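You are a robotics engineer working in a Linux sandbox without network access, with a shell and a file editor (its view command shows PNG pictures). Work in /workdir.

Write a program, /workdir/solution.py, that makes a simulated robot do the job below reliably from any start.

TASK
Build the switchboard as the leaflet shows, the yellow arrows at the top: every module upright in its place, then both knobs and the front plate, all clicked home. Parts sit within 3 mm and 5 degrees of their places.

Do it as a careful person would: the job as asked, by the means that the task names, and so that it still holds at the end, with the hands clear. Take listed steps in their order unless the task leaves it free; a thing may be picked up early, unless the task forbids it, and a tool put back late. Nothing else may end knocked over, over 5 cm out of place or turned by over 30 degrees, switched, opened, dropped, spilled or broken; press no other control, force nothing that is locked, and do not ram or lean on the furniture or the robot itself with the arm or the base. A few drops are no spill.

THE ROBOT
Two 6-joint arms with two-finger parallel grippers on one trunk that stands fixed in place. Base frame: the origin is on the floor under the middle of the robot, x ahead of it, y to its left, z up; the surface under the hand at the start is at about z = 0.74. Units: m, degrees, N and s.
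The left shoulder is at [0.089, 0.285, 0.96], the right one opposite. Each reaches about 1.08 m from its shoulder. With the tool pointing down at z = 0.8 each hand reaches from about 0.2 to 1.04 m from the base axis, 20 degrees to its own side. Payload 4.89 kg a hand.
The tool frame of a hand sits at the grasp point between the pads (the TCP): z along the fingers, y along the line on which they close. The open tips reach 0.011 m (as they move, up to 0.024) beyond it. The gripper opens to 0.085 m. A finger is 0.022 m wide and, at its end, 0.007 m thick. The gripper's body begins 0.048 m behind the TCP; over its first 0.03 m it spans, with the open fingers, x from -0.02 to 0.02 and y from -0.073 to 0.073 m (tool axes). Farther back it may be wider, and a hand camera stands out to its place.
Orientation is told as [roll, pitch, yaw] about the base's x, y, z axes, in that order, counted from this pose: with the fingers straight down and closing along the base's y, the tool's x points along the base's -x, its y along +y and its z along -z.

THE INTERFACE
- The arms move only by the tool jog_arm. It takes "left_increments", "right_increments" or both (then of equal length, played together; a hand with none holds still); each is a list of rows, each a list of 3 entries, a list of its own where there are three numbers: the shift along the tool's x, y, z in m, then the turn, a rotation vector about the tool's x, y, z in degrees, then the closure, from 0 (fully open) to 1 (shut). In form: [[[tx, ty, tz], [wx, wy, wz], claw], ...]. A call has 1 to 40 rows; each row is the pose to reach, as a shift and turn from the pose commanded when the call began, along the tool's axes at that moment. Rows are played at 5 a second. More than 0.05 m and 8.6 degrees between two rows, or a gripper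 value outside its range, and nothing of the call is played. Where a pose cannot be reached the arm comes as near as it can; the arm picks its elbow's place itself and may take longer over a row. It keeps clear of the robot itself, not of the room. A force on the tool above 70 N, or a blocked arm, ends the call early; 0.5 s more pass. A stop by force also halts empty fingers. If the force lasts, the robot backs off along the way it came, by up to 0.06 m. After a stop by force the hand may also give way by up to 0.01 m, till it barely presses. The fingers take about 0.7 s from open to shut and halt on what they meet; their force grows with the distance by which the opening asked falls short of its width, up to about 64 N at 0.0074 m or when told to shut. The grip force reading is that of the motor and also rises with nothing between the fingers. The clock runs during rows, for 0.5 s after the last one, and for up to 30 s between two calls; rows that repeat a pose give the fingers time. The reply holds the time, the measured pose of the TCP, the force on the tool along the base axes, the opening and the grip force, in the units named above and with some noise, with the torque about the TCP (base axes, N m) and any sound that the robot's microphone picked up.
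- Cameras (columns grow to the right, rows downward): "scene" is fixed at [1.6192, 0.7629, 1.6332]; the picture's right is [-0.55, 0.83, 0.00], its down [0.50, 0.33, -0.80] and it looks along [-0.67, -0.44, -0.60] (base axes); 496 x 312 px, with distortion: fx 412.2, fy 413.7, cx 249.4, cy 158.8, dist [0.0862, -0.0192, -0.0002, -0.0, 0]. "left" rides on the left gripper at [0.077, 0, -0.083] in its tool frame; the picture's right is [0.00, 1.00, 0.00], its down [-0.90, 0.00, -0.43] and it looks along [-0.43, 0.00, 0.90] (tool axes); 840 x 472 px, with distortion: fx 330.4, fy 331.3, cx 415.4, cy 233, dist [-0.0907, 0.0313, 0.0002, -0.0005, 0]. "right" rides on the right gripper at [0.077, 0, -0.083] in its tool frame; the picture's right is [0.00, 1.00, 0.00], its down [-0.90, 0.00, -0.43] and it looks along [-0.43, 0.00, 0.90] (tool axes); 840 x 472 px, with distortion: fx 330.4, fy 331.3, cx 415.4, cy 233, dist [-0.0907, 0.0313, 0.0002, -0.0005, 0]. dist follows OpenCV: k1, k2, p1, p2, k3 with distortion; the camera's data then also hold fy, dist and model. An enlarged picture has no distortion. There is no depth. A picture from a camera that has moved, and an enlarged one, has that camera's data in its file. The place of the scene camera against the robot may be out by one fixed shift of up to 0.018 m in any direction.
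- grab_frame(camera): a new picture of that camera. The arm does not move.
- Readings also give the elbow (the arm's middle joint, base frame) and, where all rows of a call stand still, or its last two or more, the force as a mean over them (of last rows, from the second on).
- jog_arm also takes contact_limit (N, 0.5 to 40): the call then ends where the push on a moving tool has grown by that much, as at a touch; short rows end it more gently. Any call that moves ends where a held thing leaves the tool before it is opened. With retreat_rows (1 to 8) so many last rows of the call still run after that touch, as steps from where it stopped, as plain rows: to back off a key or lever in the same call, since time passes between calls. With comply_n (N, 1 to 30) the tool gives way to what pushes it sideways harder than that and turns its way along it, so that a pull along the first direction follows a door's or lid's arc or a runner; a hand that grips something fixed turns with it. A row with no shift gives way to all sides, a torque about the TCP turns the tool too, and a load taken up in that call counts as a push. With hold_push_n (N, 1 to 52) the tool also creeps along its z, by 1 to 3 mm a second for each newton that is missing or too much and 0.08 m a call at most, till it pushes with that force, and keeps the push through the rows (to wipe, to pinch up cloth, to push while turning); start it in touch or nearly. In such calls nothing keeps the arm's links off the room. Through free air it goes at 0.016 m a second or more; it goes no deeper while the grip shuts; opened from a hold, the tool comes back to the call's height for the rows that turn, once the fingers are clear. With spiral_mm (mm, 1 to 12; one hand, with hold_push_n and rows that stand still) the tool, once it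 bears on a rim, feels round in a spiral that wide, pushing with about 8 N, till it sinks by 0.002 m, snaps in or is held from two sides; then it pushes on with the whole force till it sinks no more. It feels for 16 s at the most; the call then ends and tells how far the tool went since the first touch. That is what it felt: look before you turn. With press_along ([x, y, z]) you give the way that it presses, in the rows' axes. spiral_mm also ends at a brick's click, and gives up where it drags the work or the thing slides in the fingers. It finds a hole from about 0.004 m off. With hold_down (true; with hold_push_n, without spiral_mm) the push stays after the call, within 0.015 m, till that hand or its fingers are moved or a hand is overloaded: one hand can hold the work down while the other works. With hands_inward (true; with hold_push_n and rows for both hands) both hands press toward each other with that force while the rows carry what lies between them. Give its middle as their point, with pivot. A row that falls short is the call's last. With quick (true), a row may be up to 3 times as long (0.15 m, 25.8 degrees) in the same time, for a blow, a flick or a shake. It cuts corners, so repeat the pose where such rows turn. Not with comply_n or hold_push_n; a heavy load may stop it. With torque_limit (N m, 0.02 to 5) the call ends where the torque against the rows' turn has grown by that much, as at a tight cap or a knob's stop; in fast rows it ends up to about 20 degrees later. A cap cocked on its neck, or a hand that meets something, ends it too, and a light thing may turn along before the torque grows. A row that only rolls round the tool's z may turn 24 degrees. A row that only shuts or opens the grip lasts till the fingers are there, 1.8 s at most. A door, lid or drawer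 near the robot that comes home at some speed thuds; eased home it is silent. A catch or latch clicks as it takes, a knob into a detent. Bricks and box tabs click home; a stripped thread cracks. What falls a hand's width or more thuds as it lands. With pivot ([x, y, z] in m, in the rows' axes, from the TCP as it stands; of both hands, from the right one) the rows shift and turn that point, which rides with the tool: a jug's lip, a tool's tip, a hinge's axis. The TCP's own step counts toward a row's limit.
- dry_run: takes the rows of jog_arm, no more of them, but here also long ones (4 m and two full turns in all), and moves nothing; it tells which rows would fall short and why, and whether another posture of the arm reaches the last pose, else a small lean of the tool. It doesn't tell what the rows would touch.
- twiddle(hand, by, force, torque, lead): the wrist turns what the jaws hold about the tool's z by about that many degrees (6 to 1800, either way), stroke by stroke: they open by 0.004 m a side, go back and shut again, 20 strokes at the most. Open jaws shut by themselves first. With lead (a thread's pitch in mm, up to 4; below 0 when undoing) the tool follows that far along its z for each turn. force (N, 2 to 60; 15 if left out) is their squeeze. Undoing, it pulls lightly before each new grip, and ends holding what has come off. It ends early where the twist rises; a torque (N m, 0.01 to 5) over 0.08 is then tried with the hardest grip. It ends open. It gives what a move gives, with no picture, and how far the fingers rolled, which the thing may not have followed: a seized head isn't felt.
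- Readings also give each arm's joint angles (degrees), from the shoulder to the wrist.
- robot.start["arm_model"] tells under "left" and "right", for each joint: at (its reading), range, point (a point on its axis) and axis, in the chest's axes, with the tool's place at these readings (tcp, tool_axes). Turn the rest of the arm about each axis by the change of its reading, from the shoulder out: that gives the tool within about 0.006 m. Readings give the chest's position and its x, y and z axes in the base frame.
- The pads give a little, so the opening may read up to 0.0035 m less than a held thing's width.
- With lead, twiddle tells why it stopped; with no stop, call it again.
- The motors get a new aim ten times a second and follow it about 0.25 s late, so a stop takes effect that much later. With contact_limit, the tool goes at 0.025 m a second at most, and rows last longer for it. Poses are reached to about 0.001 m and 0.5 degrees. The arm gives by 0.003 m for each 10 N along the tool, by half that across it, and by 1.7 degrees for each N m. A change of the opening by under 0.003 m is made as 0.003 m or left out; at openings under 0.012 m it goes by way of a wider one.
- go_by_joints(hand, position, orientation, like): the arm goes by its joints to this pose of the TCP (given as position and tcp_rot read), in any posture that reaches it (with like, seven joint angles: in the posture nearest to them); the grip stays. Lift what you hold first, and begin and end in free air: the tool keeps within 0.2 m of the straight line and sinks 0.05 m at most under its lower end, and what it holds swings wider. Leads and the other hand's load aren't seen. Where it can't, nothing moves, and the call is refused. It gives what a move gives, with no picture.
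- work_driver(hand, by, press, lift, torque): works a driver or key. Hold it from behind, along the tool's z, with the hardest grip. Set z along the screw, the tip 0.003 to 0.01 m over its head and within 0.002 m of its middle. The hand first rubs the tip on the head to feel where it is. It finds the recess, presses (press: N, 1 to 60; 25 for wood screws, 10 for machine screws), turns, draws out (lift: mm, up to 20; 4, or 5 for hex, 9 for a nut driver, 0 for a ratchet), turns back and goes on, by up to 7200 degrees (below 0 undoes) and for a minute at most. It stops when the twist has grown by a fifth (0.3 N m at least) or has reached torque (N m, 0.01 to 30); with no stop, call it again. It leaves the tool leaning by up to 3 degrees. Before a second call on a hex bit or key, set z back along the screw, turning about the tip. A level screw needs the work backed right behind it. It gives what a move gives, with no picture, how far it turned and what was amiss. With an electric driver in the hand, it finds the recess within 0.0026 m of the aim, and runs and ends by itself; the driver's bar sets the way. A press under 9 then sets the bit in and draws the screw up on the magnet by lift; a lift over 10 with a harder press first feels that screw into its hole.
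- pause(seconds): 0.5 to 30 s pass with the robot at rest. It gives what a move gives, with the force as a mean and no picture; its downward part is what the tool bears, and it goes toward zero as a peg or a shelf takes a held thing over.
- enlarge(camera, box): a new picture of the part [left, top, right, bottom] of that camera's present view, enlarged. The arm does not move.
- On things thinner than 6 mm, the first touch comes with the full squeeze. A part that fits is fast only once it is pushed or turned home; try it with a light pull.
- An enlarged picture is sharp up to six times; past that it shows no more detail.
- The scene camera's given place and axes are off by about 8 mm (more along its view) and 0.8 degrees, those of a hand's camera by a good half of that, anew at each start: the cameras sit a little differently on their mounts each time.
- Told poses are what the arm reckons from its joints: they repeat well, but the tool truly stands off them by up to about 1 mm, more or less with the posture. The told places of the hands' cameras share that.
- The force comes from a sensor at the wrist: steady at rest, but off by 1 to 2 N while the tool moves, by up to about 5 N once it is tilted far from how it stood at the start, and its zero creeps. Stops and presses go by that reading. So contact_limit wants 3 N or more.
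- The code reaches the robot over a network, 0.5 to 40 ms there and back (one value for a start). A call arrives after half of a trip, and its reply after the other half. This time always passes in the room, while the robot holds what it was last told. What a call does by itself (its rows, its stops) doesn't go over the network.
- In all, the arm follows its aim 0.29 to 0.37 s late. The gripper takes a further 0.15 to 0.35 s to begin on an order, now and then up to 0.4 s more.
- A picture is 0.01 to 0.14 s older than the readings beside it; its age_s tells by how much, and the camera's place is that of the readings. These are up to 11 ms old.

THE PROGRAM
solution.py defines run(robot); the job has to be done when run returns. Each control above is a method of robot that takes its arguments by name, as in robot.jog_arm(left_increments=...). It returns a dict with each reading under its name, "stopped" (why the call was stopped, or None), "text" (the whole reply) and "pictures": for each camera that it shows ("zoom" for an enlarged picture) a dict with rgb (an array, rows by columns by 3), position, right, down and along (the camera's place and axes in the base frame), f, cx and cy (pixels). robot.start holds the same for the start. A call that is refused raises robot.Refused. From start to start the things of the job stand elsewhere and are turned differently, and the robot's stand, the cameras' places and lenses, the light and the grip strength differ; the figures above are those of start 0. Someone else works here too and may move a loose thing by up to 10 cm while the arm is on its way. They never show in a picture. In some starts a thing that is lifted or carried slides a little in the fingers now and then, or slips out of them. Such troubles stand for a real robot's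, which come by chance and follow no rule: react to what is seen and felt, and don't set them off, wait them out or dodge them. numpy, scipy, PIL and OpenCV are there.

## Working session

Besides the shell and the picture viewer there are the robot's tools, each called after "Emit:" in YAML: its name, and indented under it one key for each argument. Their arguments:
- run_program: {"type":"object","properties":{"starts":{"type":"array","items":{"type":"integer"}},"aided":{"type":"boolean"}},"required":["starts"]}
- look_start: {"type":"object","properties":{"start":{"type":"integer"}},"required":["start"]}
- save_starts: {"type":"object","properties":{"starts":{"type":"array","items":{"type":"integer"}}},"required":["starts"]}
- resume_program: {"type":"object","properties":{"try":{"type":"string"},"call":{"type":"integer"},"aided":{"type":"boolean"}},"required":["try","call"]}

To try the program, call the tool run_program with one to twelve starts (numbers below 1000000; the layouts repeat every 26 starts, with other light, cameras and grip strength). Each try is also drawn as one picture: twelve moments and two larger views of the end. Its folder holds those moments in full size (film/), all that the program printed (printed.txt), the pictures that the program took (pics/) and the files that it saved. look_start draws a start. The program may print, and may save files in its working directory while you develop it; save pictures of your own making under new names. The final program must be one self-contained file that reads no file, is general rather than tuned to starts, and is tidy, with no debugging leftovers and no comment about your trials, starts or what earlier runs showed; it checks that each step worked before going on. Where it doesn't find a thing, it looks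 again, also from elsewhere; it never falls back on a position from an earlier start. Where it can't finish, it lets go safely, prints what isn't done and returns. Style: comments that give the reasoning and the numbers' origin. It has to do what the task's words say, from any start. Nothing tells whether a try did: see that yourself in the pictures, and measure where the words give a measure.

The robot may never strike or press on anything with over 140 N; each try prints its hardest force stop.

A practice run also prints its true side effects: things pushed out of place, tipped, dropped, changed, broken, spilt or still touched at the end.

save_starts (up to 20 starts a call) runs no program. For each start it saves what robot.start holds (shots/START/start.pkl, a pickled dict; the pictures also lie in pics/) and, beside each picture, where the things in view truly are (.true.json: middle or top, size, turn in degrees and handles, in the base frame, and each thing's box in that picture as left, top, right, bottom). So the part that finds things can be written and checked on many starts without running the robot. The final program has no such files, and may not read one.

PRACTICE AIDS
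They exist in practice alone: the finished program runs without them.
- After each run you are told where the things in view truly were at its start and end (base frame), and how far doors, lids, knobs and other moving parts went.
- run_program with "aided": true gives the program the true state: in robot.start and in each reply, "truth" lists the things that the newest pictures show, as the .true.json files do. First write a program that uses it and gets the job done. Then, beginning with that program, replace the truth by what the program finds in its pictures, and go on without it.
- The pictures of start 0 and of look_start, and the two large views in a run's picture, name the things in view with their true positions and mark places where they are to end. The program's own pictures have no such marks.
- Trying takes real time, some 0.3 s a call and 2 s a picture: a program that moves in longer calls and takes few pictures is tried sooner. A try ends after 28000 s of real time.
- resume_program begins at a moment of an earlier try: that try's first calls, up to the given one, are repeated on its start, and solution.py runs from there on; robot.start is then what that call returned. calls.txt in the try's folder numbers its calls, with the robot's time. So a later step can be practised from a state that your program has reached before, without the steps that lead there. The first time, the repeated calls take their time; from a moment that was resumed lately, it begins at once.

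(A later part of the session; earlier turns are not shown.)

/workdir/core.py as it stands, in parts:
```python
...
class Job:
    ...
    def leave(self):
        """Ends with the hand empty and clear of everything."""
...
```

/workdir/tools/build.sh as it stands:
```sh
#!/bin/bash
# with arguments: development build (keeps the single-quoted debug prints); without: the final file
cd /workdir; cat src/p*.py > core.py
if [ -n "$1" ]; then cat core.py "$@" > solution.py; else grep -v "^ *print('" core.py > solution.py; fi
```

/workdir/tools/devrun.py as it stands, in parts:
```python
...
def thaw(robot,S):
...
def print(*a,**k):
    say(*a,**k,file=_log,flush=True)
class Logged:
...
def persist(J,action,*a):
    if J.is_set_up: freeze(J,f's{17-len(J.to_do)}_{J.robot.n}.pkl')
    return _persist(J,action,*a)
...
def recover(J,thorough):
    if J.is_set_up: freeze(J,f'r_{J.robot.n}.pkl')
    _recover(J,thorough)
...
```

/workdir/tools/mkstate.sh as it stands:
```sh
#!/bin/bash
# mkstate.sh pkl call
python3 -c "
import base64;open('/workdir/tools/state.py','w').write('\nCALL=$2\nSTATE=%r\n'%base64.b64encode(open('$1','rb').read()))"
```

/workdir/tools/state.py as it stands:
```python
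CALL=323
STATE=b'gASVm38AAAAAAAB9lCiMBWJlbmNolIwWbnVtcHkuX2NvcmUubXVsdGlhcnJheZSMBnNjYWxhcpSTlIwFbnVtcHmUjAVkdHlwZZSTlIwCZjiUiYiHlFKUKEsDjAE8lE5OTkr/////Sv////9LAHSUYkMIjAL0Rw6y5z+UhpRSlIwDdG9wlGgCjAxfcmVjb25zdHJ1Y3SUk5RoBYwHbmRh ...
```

```bash
cd /workdir && sed -n 275,385p src/p7_job.py; python3 tools/ib.py 030; ls runs/030_start62 runs/030_start53 | grep r_
```

```text
            raise Trouble(f"the fingers didn't close on the {part.kind}")
        print('took', part.kind, part.middle, arm.gap, round(awkwardness(T)))
        world.loose.remove(part)
        centred_at = (inv(T) @ part.T)[1, 3]  # the jaws have pushed it there
        part.T, part.astray = inv(arm.pose) @ part.T, False
        part.T[1, 3] = centred_at
        hand.held = part
        height = apply(arm.pose @ part.T, part.shape.corners)[:, 2].min() - world.bench
        hand.check(arm.move(raised(arm.aim, CARRY if part.flat else max(0.035, CARRY - height)), rest=0))

    def turn_needed(self, A, B):
        return abs(self.hand.reach.spin_between(A, B))

    def effort(self, T):
        """A cost, in degrees of tilt, for turning the wrist far and for working near a joint's limit."""
        near_limit = max(0, 15 - self.hand.reach.margin(raised(T, CARRY)))
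        return self.turn_needed(self.arm.aim, T) / 40 + near_limit + self.hand.wrong_side(T) / 8

    def grip_for_seat(self, part, step):
        """A nearly upright grip with which the hand also has room at the part's seat, and that seat."""
        if not part.upright:
            return None
        world, things = self.world, self.world.things(without=part)
        spins = range(0, 360, 30) if part.round else (0, 180) if part.flat else [0]
        lowest = 0.014 if part.flat else 0.002  # the fingers get no deeper than the modules' rockers
        options = grips(part, world.bench, [0] if part.flat else either_way((0, 10, 20)))
        for T, width, _ in sorted(options, key=lambda grip: awkwardness(grip[0]) + self.effort(grip[0])):
            opening = self.can_take(part, T, width)
            ends = [(world.box @ spun(step.T, spin) @ inv(part.T) @ T, spin) for spin in spins if opening]
            for there, spin in sorted(ends, key=lambda end: self.turn_needed(T, end[0])):
                if all(self.hand.room(raised(there, by), width + 7 * MM, things) > 2 * MM for by in (lowest, 0.04, CARRY)):
                    return Plan(T, width, opening, spun(step.T, spin), None)
        return None

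    def free_places(self, part, near):
        """Places within easy reach, the nearest first, whose surroundings leave the part some room."""
        world, half = self.world, min(part.shape.high[:2]) + (0.03 if part.flat else 0.04)
        places = np.vstack([near[:2], GRID[::8, ::8].reshape(-1, 2)])
        places = np.column_stack([places, np.full(len(places), world.bench + 0.01)])
        out = norm(places[:, :2] - LEFT_SHOULDER, axis=1)
        places = places[world.on_bench(places, half) & (out > 0.35) & (out < 0.75)]
        for shape, T in world.things(without=part) + [(BOX_ROOM, world.box)]:
            places = places[shape.depth(apply(inv(T), places)) > half]
        return sorted(places - 0.01 * UP, key=lambda place: norm(place - near))

    def can_leave(self, part, S, T, width):
        """Whether the part has room in the pose S on the bench, and the hand, at T, room to come and go."""
        things, rim = self.world.things(without=part), apply(S, part.shape.rim[::4])
        return (all(self.hand.room(P, width + 12 * MM, things) > 4 * MM
                    for P in (T, raised(T, CARRY), backed(T, 0.04), backed(T, STAND_OFF)))
                and all(shape.depth(apply(inv(place), rim)).min() > 0.02 for shape, place in things)
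                and self.world.on_bench(rim, 0.02).all())

    def handholds(self, part, sides):
        """Grips that can be taken and that can set the part down on one of these sides; with that resting pose.

        To turn a part by a right angle, it is taken with the hand tilted one way and set down with it tilted the other.
        """
        rests = [spun(rested(part.kind, side, 0, np.zeros(3)), spin) for side in sides
                 for spin in ([0] if side == "foot" else range(0, 360, 15 if part.round else 180))]
        options = []
        for T, width, cost in grips(part, self.world.bench, range(-60, 61, 6), anyhow=True):
            for rest in rests if self.hand.reach.margin(T) > 0 else ():
                there = rest @ inv(part.T) @ T
                if (abs(there[2, 1]) < (0.14 if part.round else 0.06) and there[2, 2] < -0.45  # jaws level, fingers down
                        and apply(there, hand_points(round(width / MM) + 12))[:, 2].min() > 1.4 * MM):
                    options.append((cost + max(awkwardness(T), awkwardness(there)) + self.effort(T), T, width, rest))
                    break
        for _, T, width, rest in sorted(options, key=first):
            opening = self.can_take(part, T, width)
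            if opening:
                yield T, width, opening, rest

    def grip_to_ready(self, part, step):
        """A grip, and a pose on the bench from which the part can go to its seat, or else at least be stood up."""
        places = self.free_places(part, part.middle)
        for sides in (["foot"], ["side", "end"])[:2 - part.flat]:
            for T, width, opening, rest in islice(self.handholds(part, sides), 6):
                hand = inv(part.T) @ T
                for place in places[:30]:
                    ends = [pose(place, turn("z", yaw)) @ rest for yaw in range(0, 360, 30)]
                    for S in sorted(ends, key=lambda S: self.turn_needed(T, S @ hand)):
                        if self.can_leave(part, S, S @ hand, width):
                            now, part.T, part.astray = (part.T, part.astray), S, False
                            ready = self.grip_for_seat(part, step) if part.upright else any(self.handholds(part, ["foot"]))
                            part.T, part.astray = now
                            if ready:
                                return Plan(T, width, opening, None, S)
        return None

    def grip_anyhow(self, part, step):
        """Any grip that can lift a small part out of where it is; at worst, with the fingertips down on what hems it in."""
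        options = [] if part.flat else pinches(part, self.hand.attempt)
        options = sorted(options, key=lambda grip: grip[2] + awkwardness(grip[0]) / 2 + self.effort(grip[0]))
        for short, (T, width, _) in product((0, FEEL), options):
            opening = self.can_take(part, backed(T, short), width)
            if opening:
                return Plan(T, width, opening, None, None)
        return None

    def plan(self, part, step):
        """The most direct way to take a part; where that has failed with a fallen part, every other try is a pinch."""
        ways = [self.grip_for_seat, self.grip_to_ready, self.grip_anyhow]
        if part.astray and self.hand.attempt > 1 and self.hand.attempt % 2:
            ways.reverse()
        return next(filter(None, (way(part, step) for way in ways)), None)

    def drag(self, part):
        """Slides a part that is hemmed in to where it has more room, with the shut fingertips on its top.

        Returns whether it did.
030_start52
   moved took@74
   [2 @94] top took@113 took@125
   [3 @144] END(x12:57 y53:92 z52 a144) took@163 took@177
   [8 @293] END(x-23:17 y-19:4 z49 a0) drag END(x-23:17 y-18:4 z49 a0) drag END(x-24:16 y-19:4 z49 a0) drag END(x-25:16 y-20:3 z49 a3) drag END(x-25:16 y-19:4 z49 a3) drag END(x-23:18 y-18:5 z49 a2) drag END(x-25:17 y-18:4 z49 a3) drag END(x-25:15 y-16:6 z49 a1) drag took@565 took@577 the light switch doesn't go in END(x-24:16 y-16:7 z49 a178) drag END(x-25:16 y-16:6 z49 a1) drag Not done (too many tri
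030_start53
   [2 @66] FOOT(x-31:15 y58:82 z38 a177) drag FOOT(x-10:35 y58:81 z38 a178) took@107
   [3 @126] top took@145 took@157
   [4 @176] END(x9:51 y49:79 z49 a20) drag END(x8:51 y50:80 z49 a19) noway END(x8:52 y50:80 z49 a20) noway END(x9:51 y50:80 z49 a20) noway END(x7:52 y52:84 z51 a19) noway END(x9:51 y49:80 z49 a20) noway END(x9:51 y50:80 z49 a20) noway END(x10:52 y50:80 z49 a20) took@348 took@362 took@374
   [8 @474] took@485 took@497
   [9 @542] top moved unseen unseen unseen unseen unseen = moved unseen unseen unseen unseen Not done (too many tri
030_start55
   [2 @55] top took@74 took@86
   [4 @120] END(x27:69 y48:77 z49 a16) took@139 slip took@154
   [8 @254] top took@273 took@285
   [9 @317] = took@336 took@348
   [12 @397] END(x2:43 y-87:-56 z48 a19) took@416 took@430 took@442
   [13 @487] top took@506 took@518
   Not done (enough): fiv
030_start56
   [3 @71] END(x22:65 y56:82 z49 a168) took@90 took@104
   [4 @123] top took@142 took@154
   [8 @254] END(x17:58 y-10:17 z48 a12) took@295 took@309 took@321
   [9 @352] top noway unseen unseen unseen unseen = noway unseen unseen unseen unseen unseen Not done (too many tri
030_start60
   [2 @56] top took@75 took@87
   [3 @106] END(x12:54 y61:85 z50 a175) took@147 took@161
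   [4 @192] top took@211 took@223
   [9 @376] = took@395 took@407
   [12 @457] unseen unseen unseen unseen unseen unseen unseen unseen unseen unseen unseen Not done (too many tri
030_start62
   the light switch doesn't sit as it was ta took@88
   [3 @107] top took@126 took@138
   noclose moved took@214
   slip = took@265
   [8 @297] END(x24:55 y-20:22 z48 a111) took@316 took@330 took@342
   [9 @373] top took@392 took@404 took@416
   slip took@445 took@457 took@469
   [12 @513] END(x-26:18 y-78:-45 z49 a153) drag END(x-24:19 y-78:-46 z49 a157) drag END(x-24:20 y-78:-46 z49 a156) drag END(x-23:20 y-78:-47 z49 a158) drag END(x-23:20 y-78:-46 z49 a158) drag END(x-25:18 y-73:-47 z49 a170) drag END(x-24:19 y-72:-46 z49 a169) noclose END(x-23:21 y-75:-44 z49 a159) noclose unseen END(x-22:21 y-76:-45 z49 a157) drag END(x-22:21 y-77:-45 z49 a157) drag Not done (too many tri
r_126.pkl
r_176.pkl
r_197.pkl
r_213.pkl
r_229.pkl
r_267.pkl
r_283.pkl
r_299.pkl
r_315.pkl
r_474.pkl
r_542.pkl
r_558.pkl
r_598.pkl
r_638.pkl
r_66.pkl
r_678.pkl
r_718.pkl
r_758.pkl
r_796.pkl
r_836.pkl
r_874.pkl
r_88.pkl
r_912.pkl
r_107.pkl
r_195.pkl
r_203.pkl
r_246.pkl
r_297.pkl
r_373.pkl
r_434.pkl
r_513.pkl
r_535.pkl
r_55.pkl
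r_556.pkl
r_578.pkl
r_613.pkl
r_634.pkl
r_655.pkl
r_678.pkl
r_714.pkl
r_748.pkl
r_767.pkl
```

```bash
cd /workdir && cat > tools/res4.py <<'E'

def run(robot):
    S=pickle.loads(base64.b64decode(STATE))
    J=thaw(Logged(robot,CALL),S)
    try:
        J.arm.opening=J.arm.gap
        J.recover(False)
        print('==',J.to_do[0].kind); J.persist(J.do,J.to_do[0]); J.to_do.pop(0)
        print('Step done.')
    except Exception: print(traceback.format_exc())
    J.leave()
E
tools/mkstate.sh runs/030_start52/r_293.pkl 293 && tools/build.sh tools/devrun.py tools/state.py tools/res4.py && python3 -c "import solution"; rm -f log.txt; sed -n 288,297p runs/030_start52/calls.txt | cut -c1-200
```

```text
288 554.4 s jog_arm
289 555.9 s jog_arm
290 557.0 s jog_arm
291 559.9 s jog_arm
292 561.2 s jog_arm
293 562.1 s jog_arm
294 563.0 s jog_arm
295 564.1 s jog_arm
296 566.0 s jog_arm
297 566.0 s enlarge
```

Emit:
resume_program:
  try: "030_start52"
  call: 293

```text
start 52: the program ran to its end; ended at 781 s after 101 calls; force stops 0; side effects: none; picture: runs/031_start52/film.png
truly, at the start (base frame, m): switchboard box middle [0.863, 0.237, 0.763], turned 179.0 degrees; two-way switch middle [0.575, 0.314, 0.758], turned 167.0 degrees; light switch middle [0.716, 0.324, 0.758], turned -165.0 degrees; light switch middle [0.559, 0.22, 0.758], turned -151.0 degrees; light switch middle [0.778, 0.05, 0.758], turned 171.0 degrees; bell push middle [0.31, 0.224, 0.751], turned -45.0 degrees; two-way switch middle [0.495, 0.216, 0.751], turned 34.0 degrees; fan regulator middle [0.677, 0.163, 0.762], turned -84.0 degrees; light switch middle [0.609, 0.008, 0.758], turned -178.0 degrees; light switch middle [0.523, 0.313, 0.758], turned 155.0 degrees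; light dimmer middle [0.514, -0.011, 0.762], turned 109.0 degrees; five-pin insert middle [0.645, 0.233, 0.756], turned -92.0 degrees; power switch middle [0.428, 0.243, 0.758], turned -179.0 degrees; phone charger insert middle [0.701, -0.058, 0.75], turned -97.0 degrees; five-pin insert middle [0.371, 0.146, 0.756], turned 64.0 degrees; white fan knob middle [1.024, 0.296, 0.748], turned -63.0 degrees
truly, at the end (base frame, m): switchboard box middle [0.865, 0.287, 0.763], turned -180.0 degrees; two-way switch middle [0.921, 0.222, 0.783], turned -179.0 degrees; light switch middle [0.876, 0.287, 0.783], turned -180.0 degrees; light switch middle [0.876, 0.221, 0.783], turned -180.0 degrees; light switch middle [0.854, 0.221, 0.783], turned -179.0 degrees; bell push middle [0.831, 0.221, 0.783], turned -180.0 degrees; two-way switch middle [0.809, 0.221, 0.783], turned -180.0 degrees; fan regulator middle [0.91, 0.288, 0.787], turned -180.0 degrees; light switch middle [0.899, 0.222, 0.783], turned -180.0 degrees; light switch middle [0.5, 0.219, 0.762], turned 167.0 degrees; light dimmer middle [0.514, -0.011, 0.762], turned 109.0 degrees; five-pin insert middle [0.645, 0.233, 0.756], turned -92.0 degrees; power switch middle [0.428, 0.243, 0.758], turned -179.0 degrees; phone charger insert middle [0.701, -0.058, 0.75], turned -97.0 degrees; five-pin insert middle [0.371, 0.146, 0.756], turned 64.0 degrees; white fan knob middle [1.024, 0.296, 0.748], turned -63.0 degrees
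```

```bash
cd /workdir && grep -v '^  #' runs/031_start52/log.txt | cut -c1-220 | head -60; ls runs | tail -3
```

```text
box [0.9  0.97] [ 1.4961 -0.3554] 0.01
astray light switch [0.8731 0.297  0.7853] [0.8674 0.2938 0.765 ] [0.987  0.0103 0.1607] 0.54 0.72 2454
recover True []
== light switch
seen light switch 0.6989247311827957 3.264602323273643
took light switch [0.8673 0.2938 0.765 ] 0.022 4
Trouble: stopped in row 2 (left hand): the held thing left the tool; the commanded pose is now the measured one
box [0.85 0.99] [-0.2138  1.095 ] 0.11
astray light switch [0.8547 0.2946 0.7853] [0.8552 0.305  0.7656] [-0.2039 -0.979  -0.0024] -0.3 0.5 -1971
astray light switch [0.7597 0.3696 0.7503] [0.7241 0.4323 0.7411] [ 0.0058  0.7822 -0.623 ] 1.5 0.36 385
astray light switch [0.8447 0.2996 0.8053] [0.855  0.3055 0.7658] [-0.0512 -0.9983  0.027 ] -0.24 0.43 -2112
astray light switch [1.0097 0.2696 0.7553] [1.0451 0.2413 0.7453] [-0.0403  0.9992  0.0006] -0.64 0.26 -4722
recover True ['light switch']
plate 24.5 0.9286153846153846 [1.0853 0.1302 0.7648]
stock [('five-pin insert', [0.371, 0.147, 0.756], 1), ('power switch', [0.428, 0.244, 0.758], 1), ('dimmer', [0.518, -0.005, 0.762], 1), ('five-pin insert', [0.645, 0.234, 0.756], 1), ('charger', [0.702, -0.058, 0.751], 
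astray light switch [0.8546 0.2975 0.7853] [0.8524 0.2894 0.7647] [0.2184 0.9667 0.1333] 0.23 0.72 1570
seen light switch 0.8402777777777778 3.416700560848896
took light switch [0.8523 0.2894 0.7647] 0.022 1
held light switch 0.8 [ 1.4192  0.4433 -0.6008] [-0.0814  2.6853  0.3703]
put -0.0046901907363450235
took light switch [0.4531 0.1241 0.7619] 0.022 48
held light switch 0.79 [ 0.6805 -0.0887  0.987 ] [-0.0046 -3.4152  0.4533]
put -0.7532754131027719
took light switch [0.4537 0.1251 0.7578] 0.0448 0
held light switch 0.97 [0.5222 0.6226 0.6218] [ 0.1454  0.1704 -0.0632]
box [0.89 0.98] [-0.2596  0.2599] -0.11
settled 1 [ 0.3476 -0.2674 -0.0402] [0.4964 0.2373]
proud 1.180235539757879
pushed -3.7197644602420255
Step done.
030_start60
030_start62
031_start52
```

View /workdir/runs/031_start52/film.png

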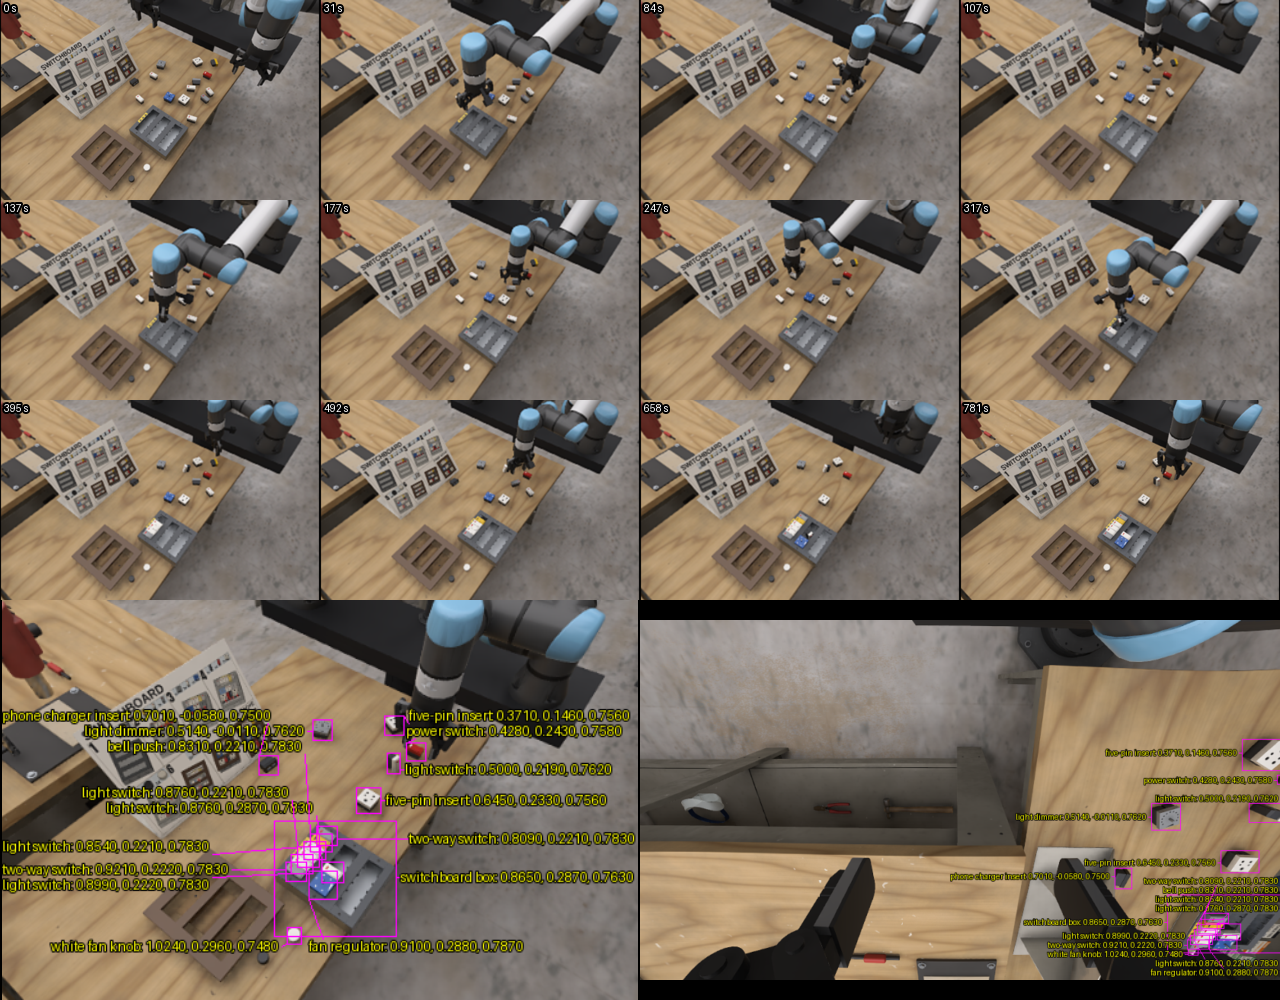

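```bash
cd /workdir && grep -n -B6 -A4 'took light switch \[0.8' runs/031_start52/log.txt | cut -c1-260; tools/mkstate.sh runs/030_start62/r_513.pkl 513 && tools/build.sh tools/devrun.py tools/state.py tools/res4.py && python3 -c "import solution"; rm -f log.txt
```

```text
19-  #308 600.5 12 [-0.0958  0.004   0.1394]  [0.8644, 0.2963, 0.894] [-0.8, -3.3, 0.8] F [0.7, -1.0, -0.2] [0.16, 0.08, 0.01] 0.034 0.1
20-  #309 look
21-seen light switch 0.6989247311827957 3.264602323273643
22-  #310 609.8 3 [ 0.0002 -0.0013  0.0505]  [0.8675, 0.2943, 0.8432] [0.0, -3.3, 0.1] F [0.5, 0.0, 0.7] [0.02, 0.07, 0.0] 0.034 0.0
23-  #311 612.1 8 [ 0.0003 -0.0002  0.0346] {'contact_limit': 5} [0.8687, 0.2937, 0.8102] [-0.4, -3.7, 0.7] F [1.0, -1.3, 2.5] [0.07, -0.01, 0.0] 0.0336 0.1
24-  #312 613.7 1 [-0.0004  0.0005  0.0015]  [0.8698, 0.295, 0.811] [-0.3, -3.3, 0.7] F [-0.6, 2.5, 6.7] [0.03, 0.08, -0.03] 0.022 60.3
25:took light switch [0.8673 0.2938 0.765 ] 0.022 4
26-  #313 614.7 2 [-0.0042 -0.0004 -0.0723]  [0.8696, 0.2945, 0.8792] [-0.6, -3.2, 0.6] F [0.8, 0.8, -0.5] [-0.1, 0.11, -0.03] 0.0 49.1 stopped in row 2 (left hand): the held thing left the tool; the commanded pose is now the measured one
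27-Trouble: stopped in row 2 (left hand): the held thing left the tool; the commanded pose is now the measured one
28-  #314 615.6 1 [0. 0. 0.]  [0.8697, 0.2946, 0.8792] [-0.6, -3.1, 0.7] F [0.8, 0.2, -0.9] [-0.02, 0.1, -0.02] 0.0 48.9
29-  #315 616.7 2 [-0.0001 -0.     -0.0011]  [0.8695, 0.2946, 0.8804] [-0.6, -3.1, 0.7] F [1.0, -0.1, -0.4] [0.03, 0.13, 0.0] 0.0 48.8
--
73-  #350 700.9 11 [-0.0571  0.0071  0.1336]  [0.8497, 0.288, 0.8813] [-0.4, 0.5, 77.1] F [0.2, -0.7, -0.6] [0.1, 0.03, -0.02] 0.034 0.1
74-  #351 look
75-seen light switch 0.8402777777777778 3.416700560848896
76-  #352 703.9 3 [ 0.     -0.001   0.0499]  [0.8511, 0.287, 0.8313] [-0.8, 0.8, 77.1] F [0.5, -0.3, 0.0] [0.04, 0.09, 0.02] 0.034 0.0
77-  #353 706.2 8 [-0.0003  0.0003  0.0349] {'contact_limit': 5} [0.8513, 0.2874, 0.7959] [-0.8, 0.8, 77.1] F [1.3, 0.3, 0.4] [-0.02, 0.18, 0.02] 0.034 0.0
78-  #354 707.7 1 [ 0.0006 -0.0001 -0.0005]  [0.852, 0.286, 0.7971] [-0.8, 0.1, 77.1] F [-0.1, 1.0, 1.9] [-0.08, 0.07, -0.02] 0.022 60.7
79:took light switch [0.8523 0.2894 0.7647] 0.022 1
80-  #355 708.8 2 [ 0.0001 -0.001  -0.0724]  [0.8513, 0.2862, 0.8684] [-0.7, 0.1, 77.1] F [0.2, -0.7, -1.2] [0.09, 0.03, -0.02] 0.022 60.5
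81-  #356 711.7 11 [ 0.1463  0.328  -0.0049]  [0.4991, 0.2156, 0.8707] [-0.8, 0.1, 77.1] F [1.0, -0.4, -0.6] [0.06, 0.14, 0.0] 0.022 60.9
82-  #357 look
83-held light switch 0.8 [ 1.4192  0.4433 -0.6008] [-0.0814  2.6853  0.3703]
```

Emit:
resume_program:
  try: "030_start62"
  call: 513

```text
start 62: the program ran to its end; ended at 2418 s after 444 calls; force stops 0; side effects: none; picture: runs/032_start62/film.png
truly, at the start (base frame, m): switchboard box middle [0.857, 0.153, 0.763], turned 96.0 degrees; two-way switch middle [0.652, 0.205, 0.758], turned -166.0 degrees; light switch middle [0.654, 0.315, 0.758], turned -168.0 degrees; light switch middle [0.481, 0.037, 0.758], turned -149.0 degrees; light switch middle [0.578, 0.143, 0.758], turned 144.0 degrees; bell push middle [0.775, 0.319, 0.751], turned 79.0 degrees; two-way switch middle [0.406, 0.153, 0.758], turned 163.0 degrees; fan regulator middle [0.697, 0.138, 0.762], turned -165.0 degrees; light switch middle [0.627, 0.064, 0.751], turned -32.0 degrees; light switch middle [0.593, 0.318, 0.751], turned -162.0 degrees; light dimmer middle [0.53, 0.23, 0.762], turned -20.0 degrees; five-pin insert middle [0.402, 0.3, 0.756], turned 115.0 degrees; power switch middle [0.45, 0.228, 0.758], turned -177.0 degrees; phone charger insert middle [0.848, 0.304, 0.75], turned 149.0 degrees; five-pin insert middle [0.305, 0.143, 0.756], turned 2.0 degrees; white fan knob middle [1.034, 0.296, 0.748], turned -164.0 degrees
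truly, at the end (base frame, m): switchboard box middle [0.83, 0.164, 0.763], turned 95.0 degrees; two-way switch middle [0.759, 0.214, 0.783], turned 95.0 degrees; light switch middle [0.767, 0.124, 0.783], turned 95.0 degrees; light switch middle [0.831, 0.153, 0.783], turned 95.0 degrees; light switch middle [0.765, 0.147, 0.783], turned 95.0 degrees; bell push middle [0.761, 0.192, 0.783], turned 96.0 degrees; two-way switch middle [0.769, 0.102, 0.783], turned 95.0 degrees; fan regulator middle [0.834, 0.12, 0.787], turned 95.0 degrees; light switch middle [0.763, 0.169, 0.783], turned 95.0 degrees; light switch middle [0.829, 0.176, 0.783], turned 95.0 degrees; light dimmer middle [0.825, 0.209, 0.787], turned 95.0 degrees; five-pin insert middle [0.402, 0.3, 0.756], turned 115.0 degrees; power switch middle [0.902, 0.204, 0.754], turned 40.0 degrees; phone charger insert middle [0.848, 0.304, 0.75], turned 149.0 degrees; five-pin insert middle [0.9, 0.126, 0.781], turned 95.0 degrees; white fan knob middle [1.034, 0.296, 0.748], turned -164.0 degrees
```

```bash
cd /workdir && grep -v '^  #' runs/032_start62/log.txt | cut -c1-200 | head -100
```

```text
box [0.93 0.97] [ 0.6302 -0.6278] -0.02
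astray power switch [0.8885 0.1608 0.7904] [0.8921 0.1661 0.765 ] [-0.3438 -0.927   0.1502] 0.6 0.8 2348
recover True []
== power switch
seen power switch 0.730593607305936 2.9888073212082307
Trouble: the fingers didn't close on the power switch
box [0.93 1.  ] [1.2548 0.1047] -0.01
astray power switch [0.8935 0.1669 0.7854] [0.8929 0.1709 0.7648] [ 0.0049 -0.9901  0.1403] 0.35 0.77 2240
recover True []
seen power switch 0.8412698412698413 1.8534724006891243
took power switch [0.8928 0.1712 0.7649] 0.0221 2
Trouble: stopped in row 2 (left hand): the held thing left the tool; the commanded pose is now the measured one
box [0.9 1. ] [0.0468 0.1326] -0.02
astray power switch [0.8877 0.1908 0.7704] [0.8875 0.2051 0.7465] [-0.7847 -0.6121  0.0974] 0.4 0.5 -134
astray power switch [0.9027 0.1858 0.7504] [0.8924 0.1989 0.7424] [-0.7522 -0.6539  0.0808] 0.13 0.46 -1096
astray power switch [0.8827 0.2008 0.7904] [0.8875 0.2051 0.7464] [-0.7832 -0.6135  0.1009] 0.42 0.49 -132
astray power switch [0.8877 0.2208 0.8004] [0.8859 0.2079 0.7531] [-0.7584 -0.6444  0.0976] -0.05 0.6 -630
recover True ['power switch']
plate 24.5 0.9364589759407773 [1.0862 0.1293 0.7649]
stock [('five-pin insert', [0.403, 0.299, 0.756], 1), ('charger', [0.849, 0.303, 0.751], 0), ('black knob', [0.99, 0.349, 0.748], 1), ('white knob', [1.035, 0.295, 0.748], 1), ('front plate', [1.086, 
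astray power switch [0.8902 0.1887 0.7754] [0.8958 0.1984 0.7407] [-0.6555 -0.7551  0.0105] -0.0 0.52 -763
astray power switch [0.8852 0.2037 0.7954] [0.8959 0.1997 0.7421] [-0.7215 -0.6918 -0.0298] -0.08 0.53 -901
astray power switch [0.8402 0.2687 0.7704] [0.8566 0.3152 0.7326] [ 0.7962 -0.6047 -0.0199] -2.22 0.53 -656
astray power switch [0.8352 0.2787 0.7504] [0.8541 0.3123 0.7337] [ 0.8679 -0.4962  0.0249] -2.13 0.57 -723
astray power switch [0.9861 0.2491 0.8204] [0.9562 0.27   0.8487] [-0.9137  0.3781 -0.1486] 1.37 0.33 322
astray power switch [1.0211 0.2441 0.8304] [1.0126 0.2838 0.8874] [0.4436 0.3726 0.8151] -0.98 0.15 -2607
astray power switch [1.0411 0.2441 0.8204] [1.049  0.234  0.8867] [0.3692 0.3613 0.8562] -1.85 0.3 -4366
astray power switch [1.0011 0.2691 0.8054] [0.963  0.2877 0.8431] [-0.925   0.3798 -0.0119] 1.46 0.25 213
Trouble: no power switch is to be seen
box [0.94 0.97] [0.2897 0.5012] -0.03
astray power switch [0.8887 0.1906 0.7654] [0.8846 0.2034 0.7516] [-0.6864 -0.3986  0.6083] 0.79 0.44 145
astray power switch [0.9837 0.1906 0.7504] [1.021  0.2369 0.742 ] [ 0.0581 -0.9357 -0.3479] 0.0 0.68 0
astray power switch [0.9437 0.1806 0.7854] [0.8849 0.2031 0.7518] [-0.681  -0.3956  0.6162] 0.8 0.46 226
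astray power switch [0.9837 0.1456 0.7504] [1.0008 0.2138 0.6698] [-0.3714  0.8759  0.3079] -3.99 0.28 -1491
recover True ['power switch']
plate 24.5 0.929368029739777 [1.0863 0.1291 0.7649]
stock [('five-pin insert', [0.403, 0.299, 0.756], 1), ('charger', [0.849, 0.304, 0.751], 0), ('black knob', [0.99, 0.35, 0.748], 1), ('white knob', [1.035, 0.295, 0.748], 1), ('front plate', [1.086, 0
astray power switch [0.8904 0.1892 0.7754] [0.9066 0.2036 0.751 ] [-0.5262 -0.6222 -0.5796] -0.56 0.35 -4469
astray power switch [0.8804 0.1892 0.7954] [0.8763 0.199  0.75  ] [ 0.1218 -0.0899  0.9885] 0.91 0.66 619
astray power switch [0.7654 0.3042 0.8304] [0.7533 0.352  0.8485] [0.1126 0.6211 0.7756] 1.73 0.33 572
astray power switch [0.8504 0.2742 0.8304] [0.8065 0.3571 0.8469] [-0.5222  0.8058  0.2793] 1.01 0.61 331
astray power switch [1.2261 0.1091 0.8304] [1.2429 0.0686 0.8718] [-0.0007 -0.257   0.9664] 1.88 0.84 786
astray power switch [1.2261 0.1591 0.8304] [1.2546 0.1769 0.8736] [ 0.824  -0.5515 -0.1298] 0.77 0.44 90
astray power switch [1.2261 0.0841 0.8304] [1.2554 0.0767 0.8684] [ 0.1165 -0.1639  0.9796] 1.06 0.58 757
astray power switch [0.9811 0.2241 0.7504] [0.9546 0.2442 0.6996] [-0.7354  0.4203  0.5315] 0.0 0.0 0
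Trouble: no power switch is to be seen
box [0.89 0.92] [-0.3271 -0.3307] -0.04
astray power switch [0.8871 0.2617 0.8204] [0.8288 0.2765 0.8366] [-0.839  -0.2311  0.4927] 0.59 0.37 -207
astray power switch [0.9321 0.2617 0.8304] [0.9177 0.2115 0.8546] [ 0.3593  0.9169 -0.1737] -3.39 0.18 -14033
astray power switch [0.9871 0.3567 0.8304] [1.0412 0.4307 0.9029] [ 0.1507  0.9837 -0.0978] 0.0 0.0 0
astray power switch [0.8771 0.2667 0.8004] [0.8218 0.2763 0.834 ] [-0.8277 -0.171   0.5346] 0.68 0.34 -121
recover True ['power switch']
plate 24.5 0.9298461538461539 [1.0862 0.1292 0.7649]
stock [('five-pin insert', [0.403, 0.299, 0.756], 1), ('charger', [0.849, 0.304, 0.751], 0), ('black knob', [0.99, 0.35, 0.748], 1), ('white knob', [1.035, 0.295, 0.748], 1), ('front plate', [1.086, 0
astray power switch [0.8901 0.1889 0.7654] [0.8884 0.2069 0.7546] [-0.768  -0.6405 -0.0006] 0.18 0.58 -160
astray power switch [0.8851 0.1989 0.7854] [0.8883 0.2069 0.7545] [-0.7677 -0.6408  0.0052] 0.18 0.54 -592
astray power switch [0.8801 0.2089 0.8054] [0.8884 0.2069 0.7546] [-0.7655 -0.6435  0.0008] 0.18 0.55 -465
astray power switch [0.8951 0.1789 0.7854] [0.8884 0.2069 0.7548] [-0.7676 -0.6409 -0.0008] 0.17 0.57 -275
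astray power switch [0.9861 0.2491 0.8204] [0.9611 0.2972 0.8375] [-0.9609  0.2564 -0.1048] 1.51 0.37 502
astray power switch [1.0261 0.2441 0.8304] [1.0122 0.301  0.8844] [0.5361 0.5102 0.6725] -0.16 0.1 -1492
astray power switch [1.0011 0.2691 0.8054] [0.9582 0.2915 0.8398] [-0.9552  0.2744 -0.1108] 1.61 0.37 543
astray power switch [1.0461 0.2441 0.8204] [1.0839 0.3354 0.8614] [0.5664 0.8241 0.012 ] 2.22 0.39 1064
Trouble: no power switch is to be seen
box [0.96 0.95] [ 0.4118 -0.1114] 0.07
astray power switch [0.8951 0.1899 0.7704] [0.8849 0.203  0.7515] [-0.7003 -0.4157  0.5803] 0.79 0.53 353
astray power switch [0.9851 0.0249 0.7504] [1.0502 0.0348 0.6981] [-0.3061 -0.8982 -0.3156] -5.2 0.14 -2203
astray power switch [0.8851 0.1799 0.7954] [0.8758 0.2151 0.7441] [0.6068 0.401  0.6862] 0.96 0.6 130
astray power switch [0.9851 0.1899 0.7504] [1.0229 0.2328 0.7164] [-0.429  -0.6784 -0.5964] -3.92 0.54 -817
recover True ['power switch']
plate 24.5 0.9294554455445545 [1.0862 0.1293 0.7649]
stock [('five-pin insert', [0.403, 0.299, 0.756], 1), ('charger', [0.849, 0.304, 0.751], 0), ('black knob', [0.99, 0.349, 0.748], 1), ('white knob', [1.035, 0.295, 0.748], 1), ('front plate', [1.086, 
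astray power switch [0.8855 0.2038 0.7904] [0.9048 0.1973 0.7463] [-0.5007 -0.8477 -0.175 ] -0.57 0.37 -2939
astray power switch [0.8955 0.1888 0.7754] [0.9033 0.2023 0.7456] [-0.7141 -0.4633 -0.5248] -0.36 0.35 -2814
astray power switch [0.8805 0.2238 0.8004] [0.8943 0.2042 0.7421] [-0.5188 -0.8535 -0.049 ] -0.01 0.47 -713
astray power switch [0.8355 0.2688 0.7704] [0.8566 0.3124 0.7361] [-0.5434 -0.7405 -0.3955] -0.45 0.64 -71
astray power switch [0.9861 0.2491 0.8204] [0.9578 0.2658 0.8403] [-0.6247  0.7546 -0.201 ] 0.71 0.36 -98
astray power switch [1.0211 0.2441 0.8304] [1.0435 0.3009 0.8788] [0.6267 0.4219 0.6552] 0.55 0.14 -940
astray power switch [1.0411 0.2441 0.8204] [1.0487 0.3042 0.8758] [-0.044   0.9672  0.2502] 0.55 0.13 -849
astray power switch [0.9561 0.2091 0.8304] [0.9501 0.2585 0.8535] [-0.6633  0.6942 -0.2795] 1.36 0.3 248
Trouble: no power switch is to be seen
box [0.92 0.98] [-0.215   0.4761] -0.06
astray power switch [0.8885 0.1907 0.7654] [0.8844 0.2027 0.752 ] [-0.6562 -0.383   0.6502] 0.95 0.48 406
astray power switch [0.9835 0.1907 0.7504] [1.0398 0.211  0.7107] [0.7228 0.2925 0.6261] -0.79 0.74 -107
astray power switch [0.9435 0.1807 0.7854] [0.8844 0.2026 0.7519] [-0.6523 -0.3882  0.651 ] 0.87 0.47 298
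astray power switch [0.9485 0.1557 0.7804] [0.889  0.2102 0.7296] [0.4143 0.7427 0.5261] 0.75 0.38 23
recover True ['power switch']
plate 24.5 0.9348093480934809 [1.0864 0.129  0.7649]
stock [('five-pin insert', [0.403, 0.299, 0.756], 1), ('charger', [0.849, 0.303, 0.751], 0), ('black knob', [0.99, 0.35, 0.748], 1), ('white knob', [1.035, 0.295, 0.748], 1), ('front plate', [1.086, 0
astray power switch [0.8853 0.1793 0.7954] [0.9259 0.1836 0.761 ] [ 0.6855 -0.1243 -0.7174] -0.39 0.37 -2619
astray power switch [0.9053 0.1843 0.7804] [0.8925 0.2127 0.748 ] [-0.7251 -0.599  -0.3399] -0.08 0.63 -271
astray power switch [0.7403 0.1343 0.7904] [0.7614 0.0998 0.7655] [0.4976 0.8647 0.0688] 0.0 0.0 0
astray power switch [0.8753 0.1793 0.8154] [0.9163 0.1832 0.7524] [-0.492   0.1396 -0.8594] -0.96 0.3 -3923
astray power switch [1.2261 0.1091 0.8304] [1.2342 0.0976 0.8784] [ 0.1053 -0.2024  0.9736] 0.92 0.68 647
astray power switch [1.2261 0.1591 0.8304] [1.2738 0.164  0.8699] [ 0.2709 -0.3303  0.9042] 0.48 0.44 -98
astray power switch [0.9811 0.2241 0.7504] [0.9477 0.2472 0.6987] [-0.1497 -0.9341  0.3241] 0.0 0.0 0
astray power switch [1.2261 0.0841 0.8304] [1.241  0.0783 0.8746] [ 0.0637 -0.2227  0.9728] 1.71 0.79 885
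Trouble: no power switch is to be seen
box [0.92 0.97] [-0.2739 -0.606 ] 0.02
astray power switch [0.8879 0.2611 0.8204] [0.8253 0.2912 0.8455] [-0.8789 -0.1587  0.4499] 0.99 0.29 -59
astray power switch [0.9329 0.2611 0.8304] [0.931  0.1886 0.9067] [0.4257 0.9046 0.0226] -3.28 0.25 -3489
```

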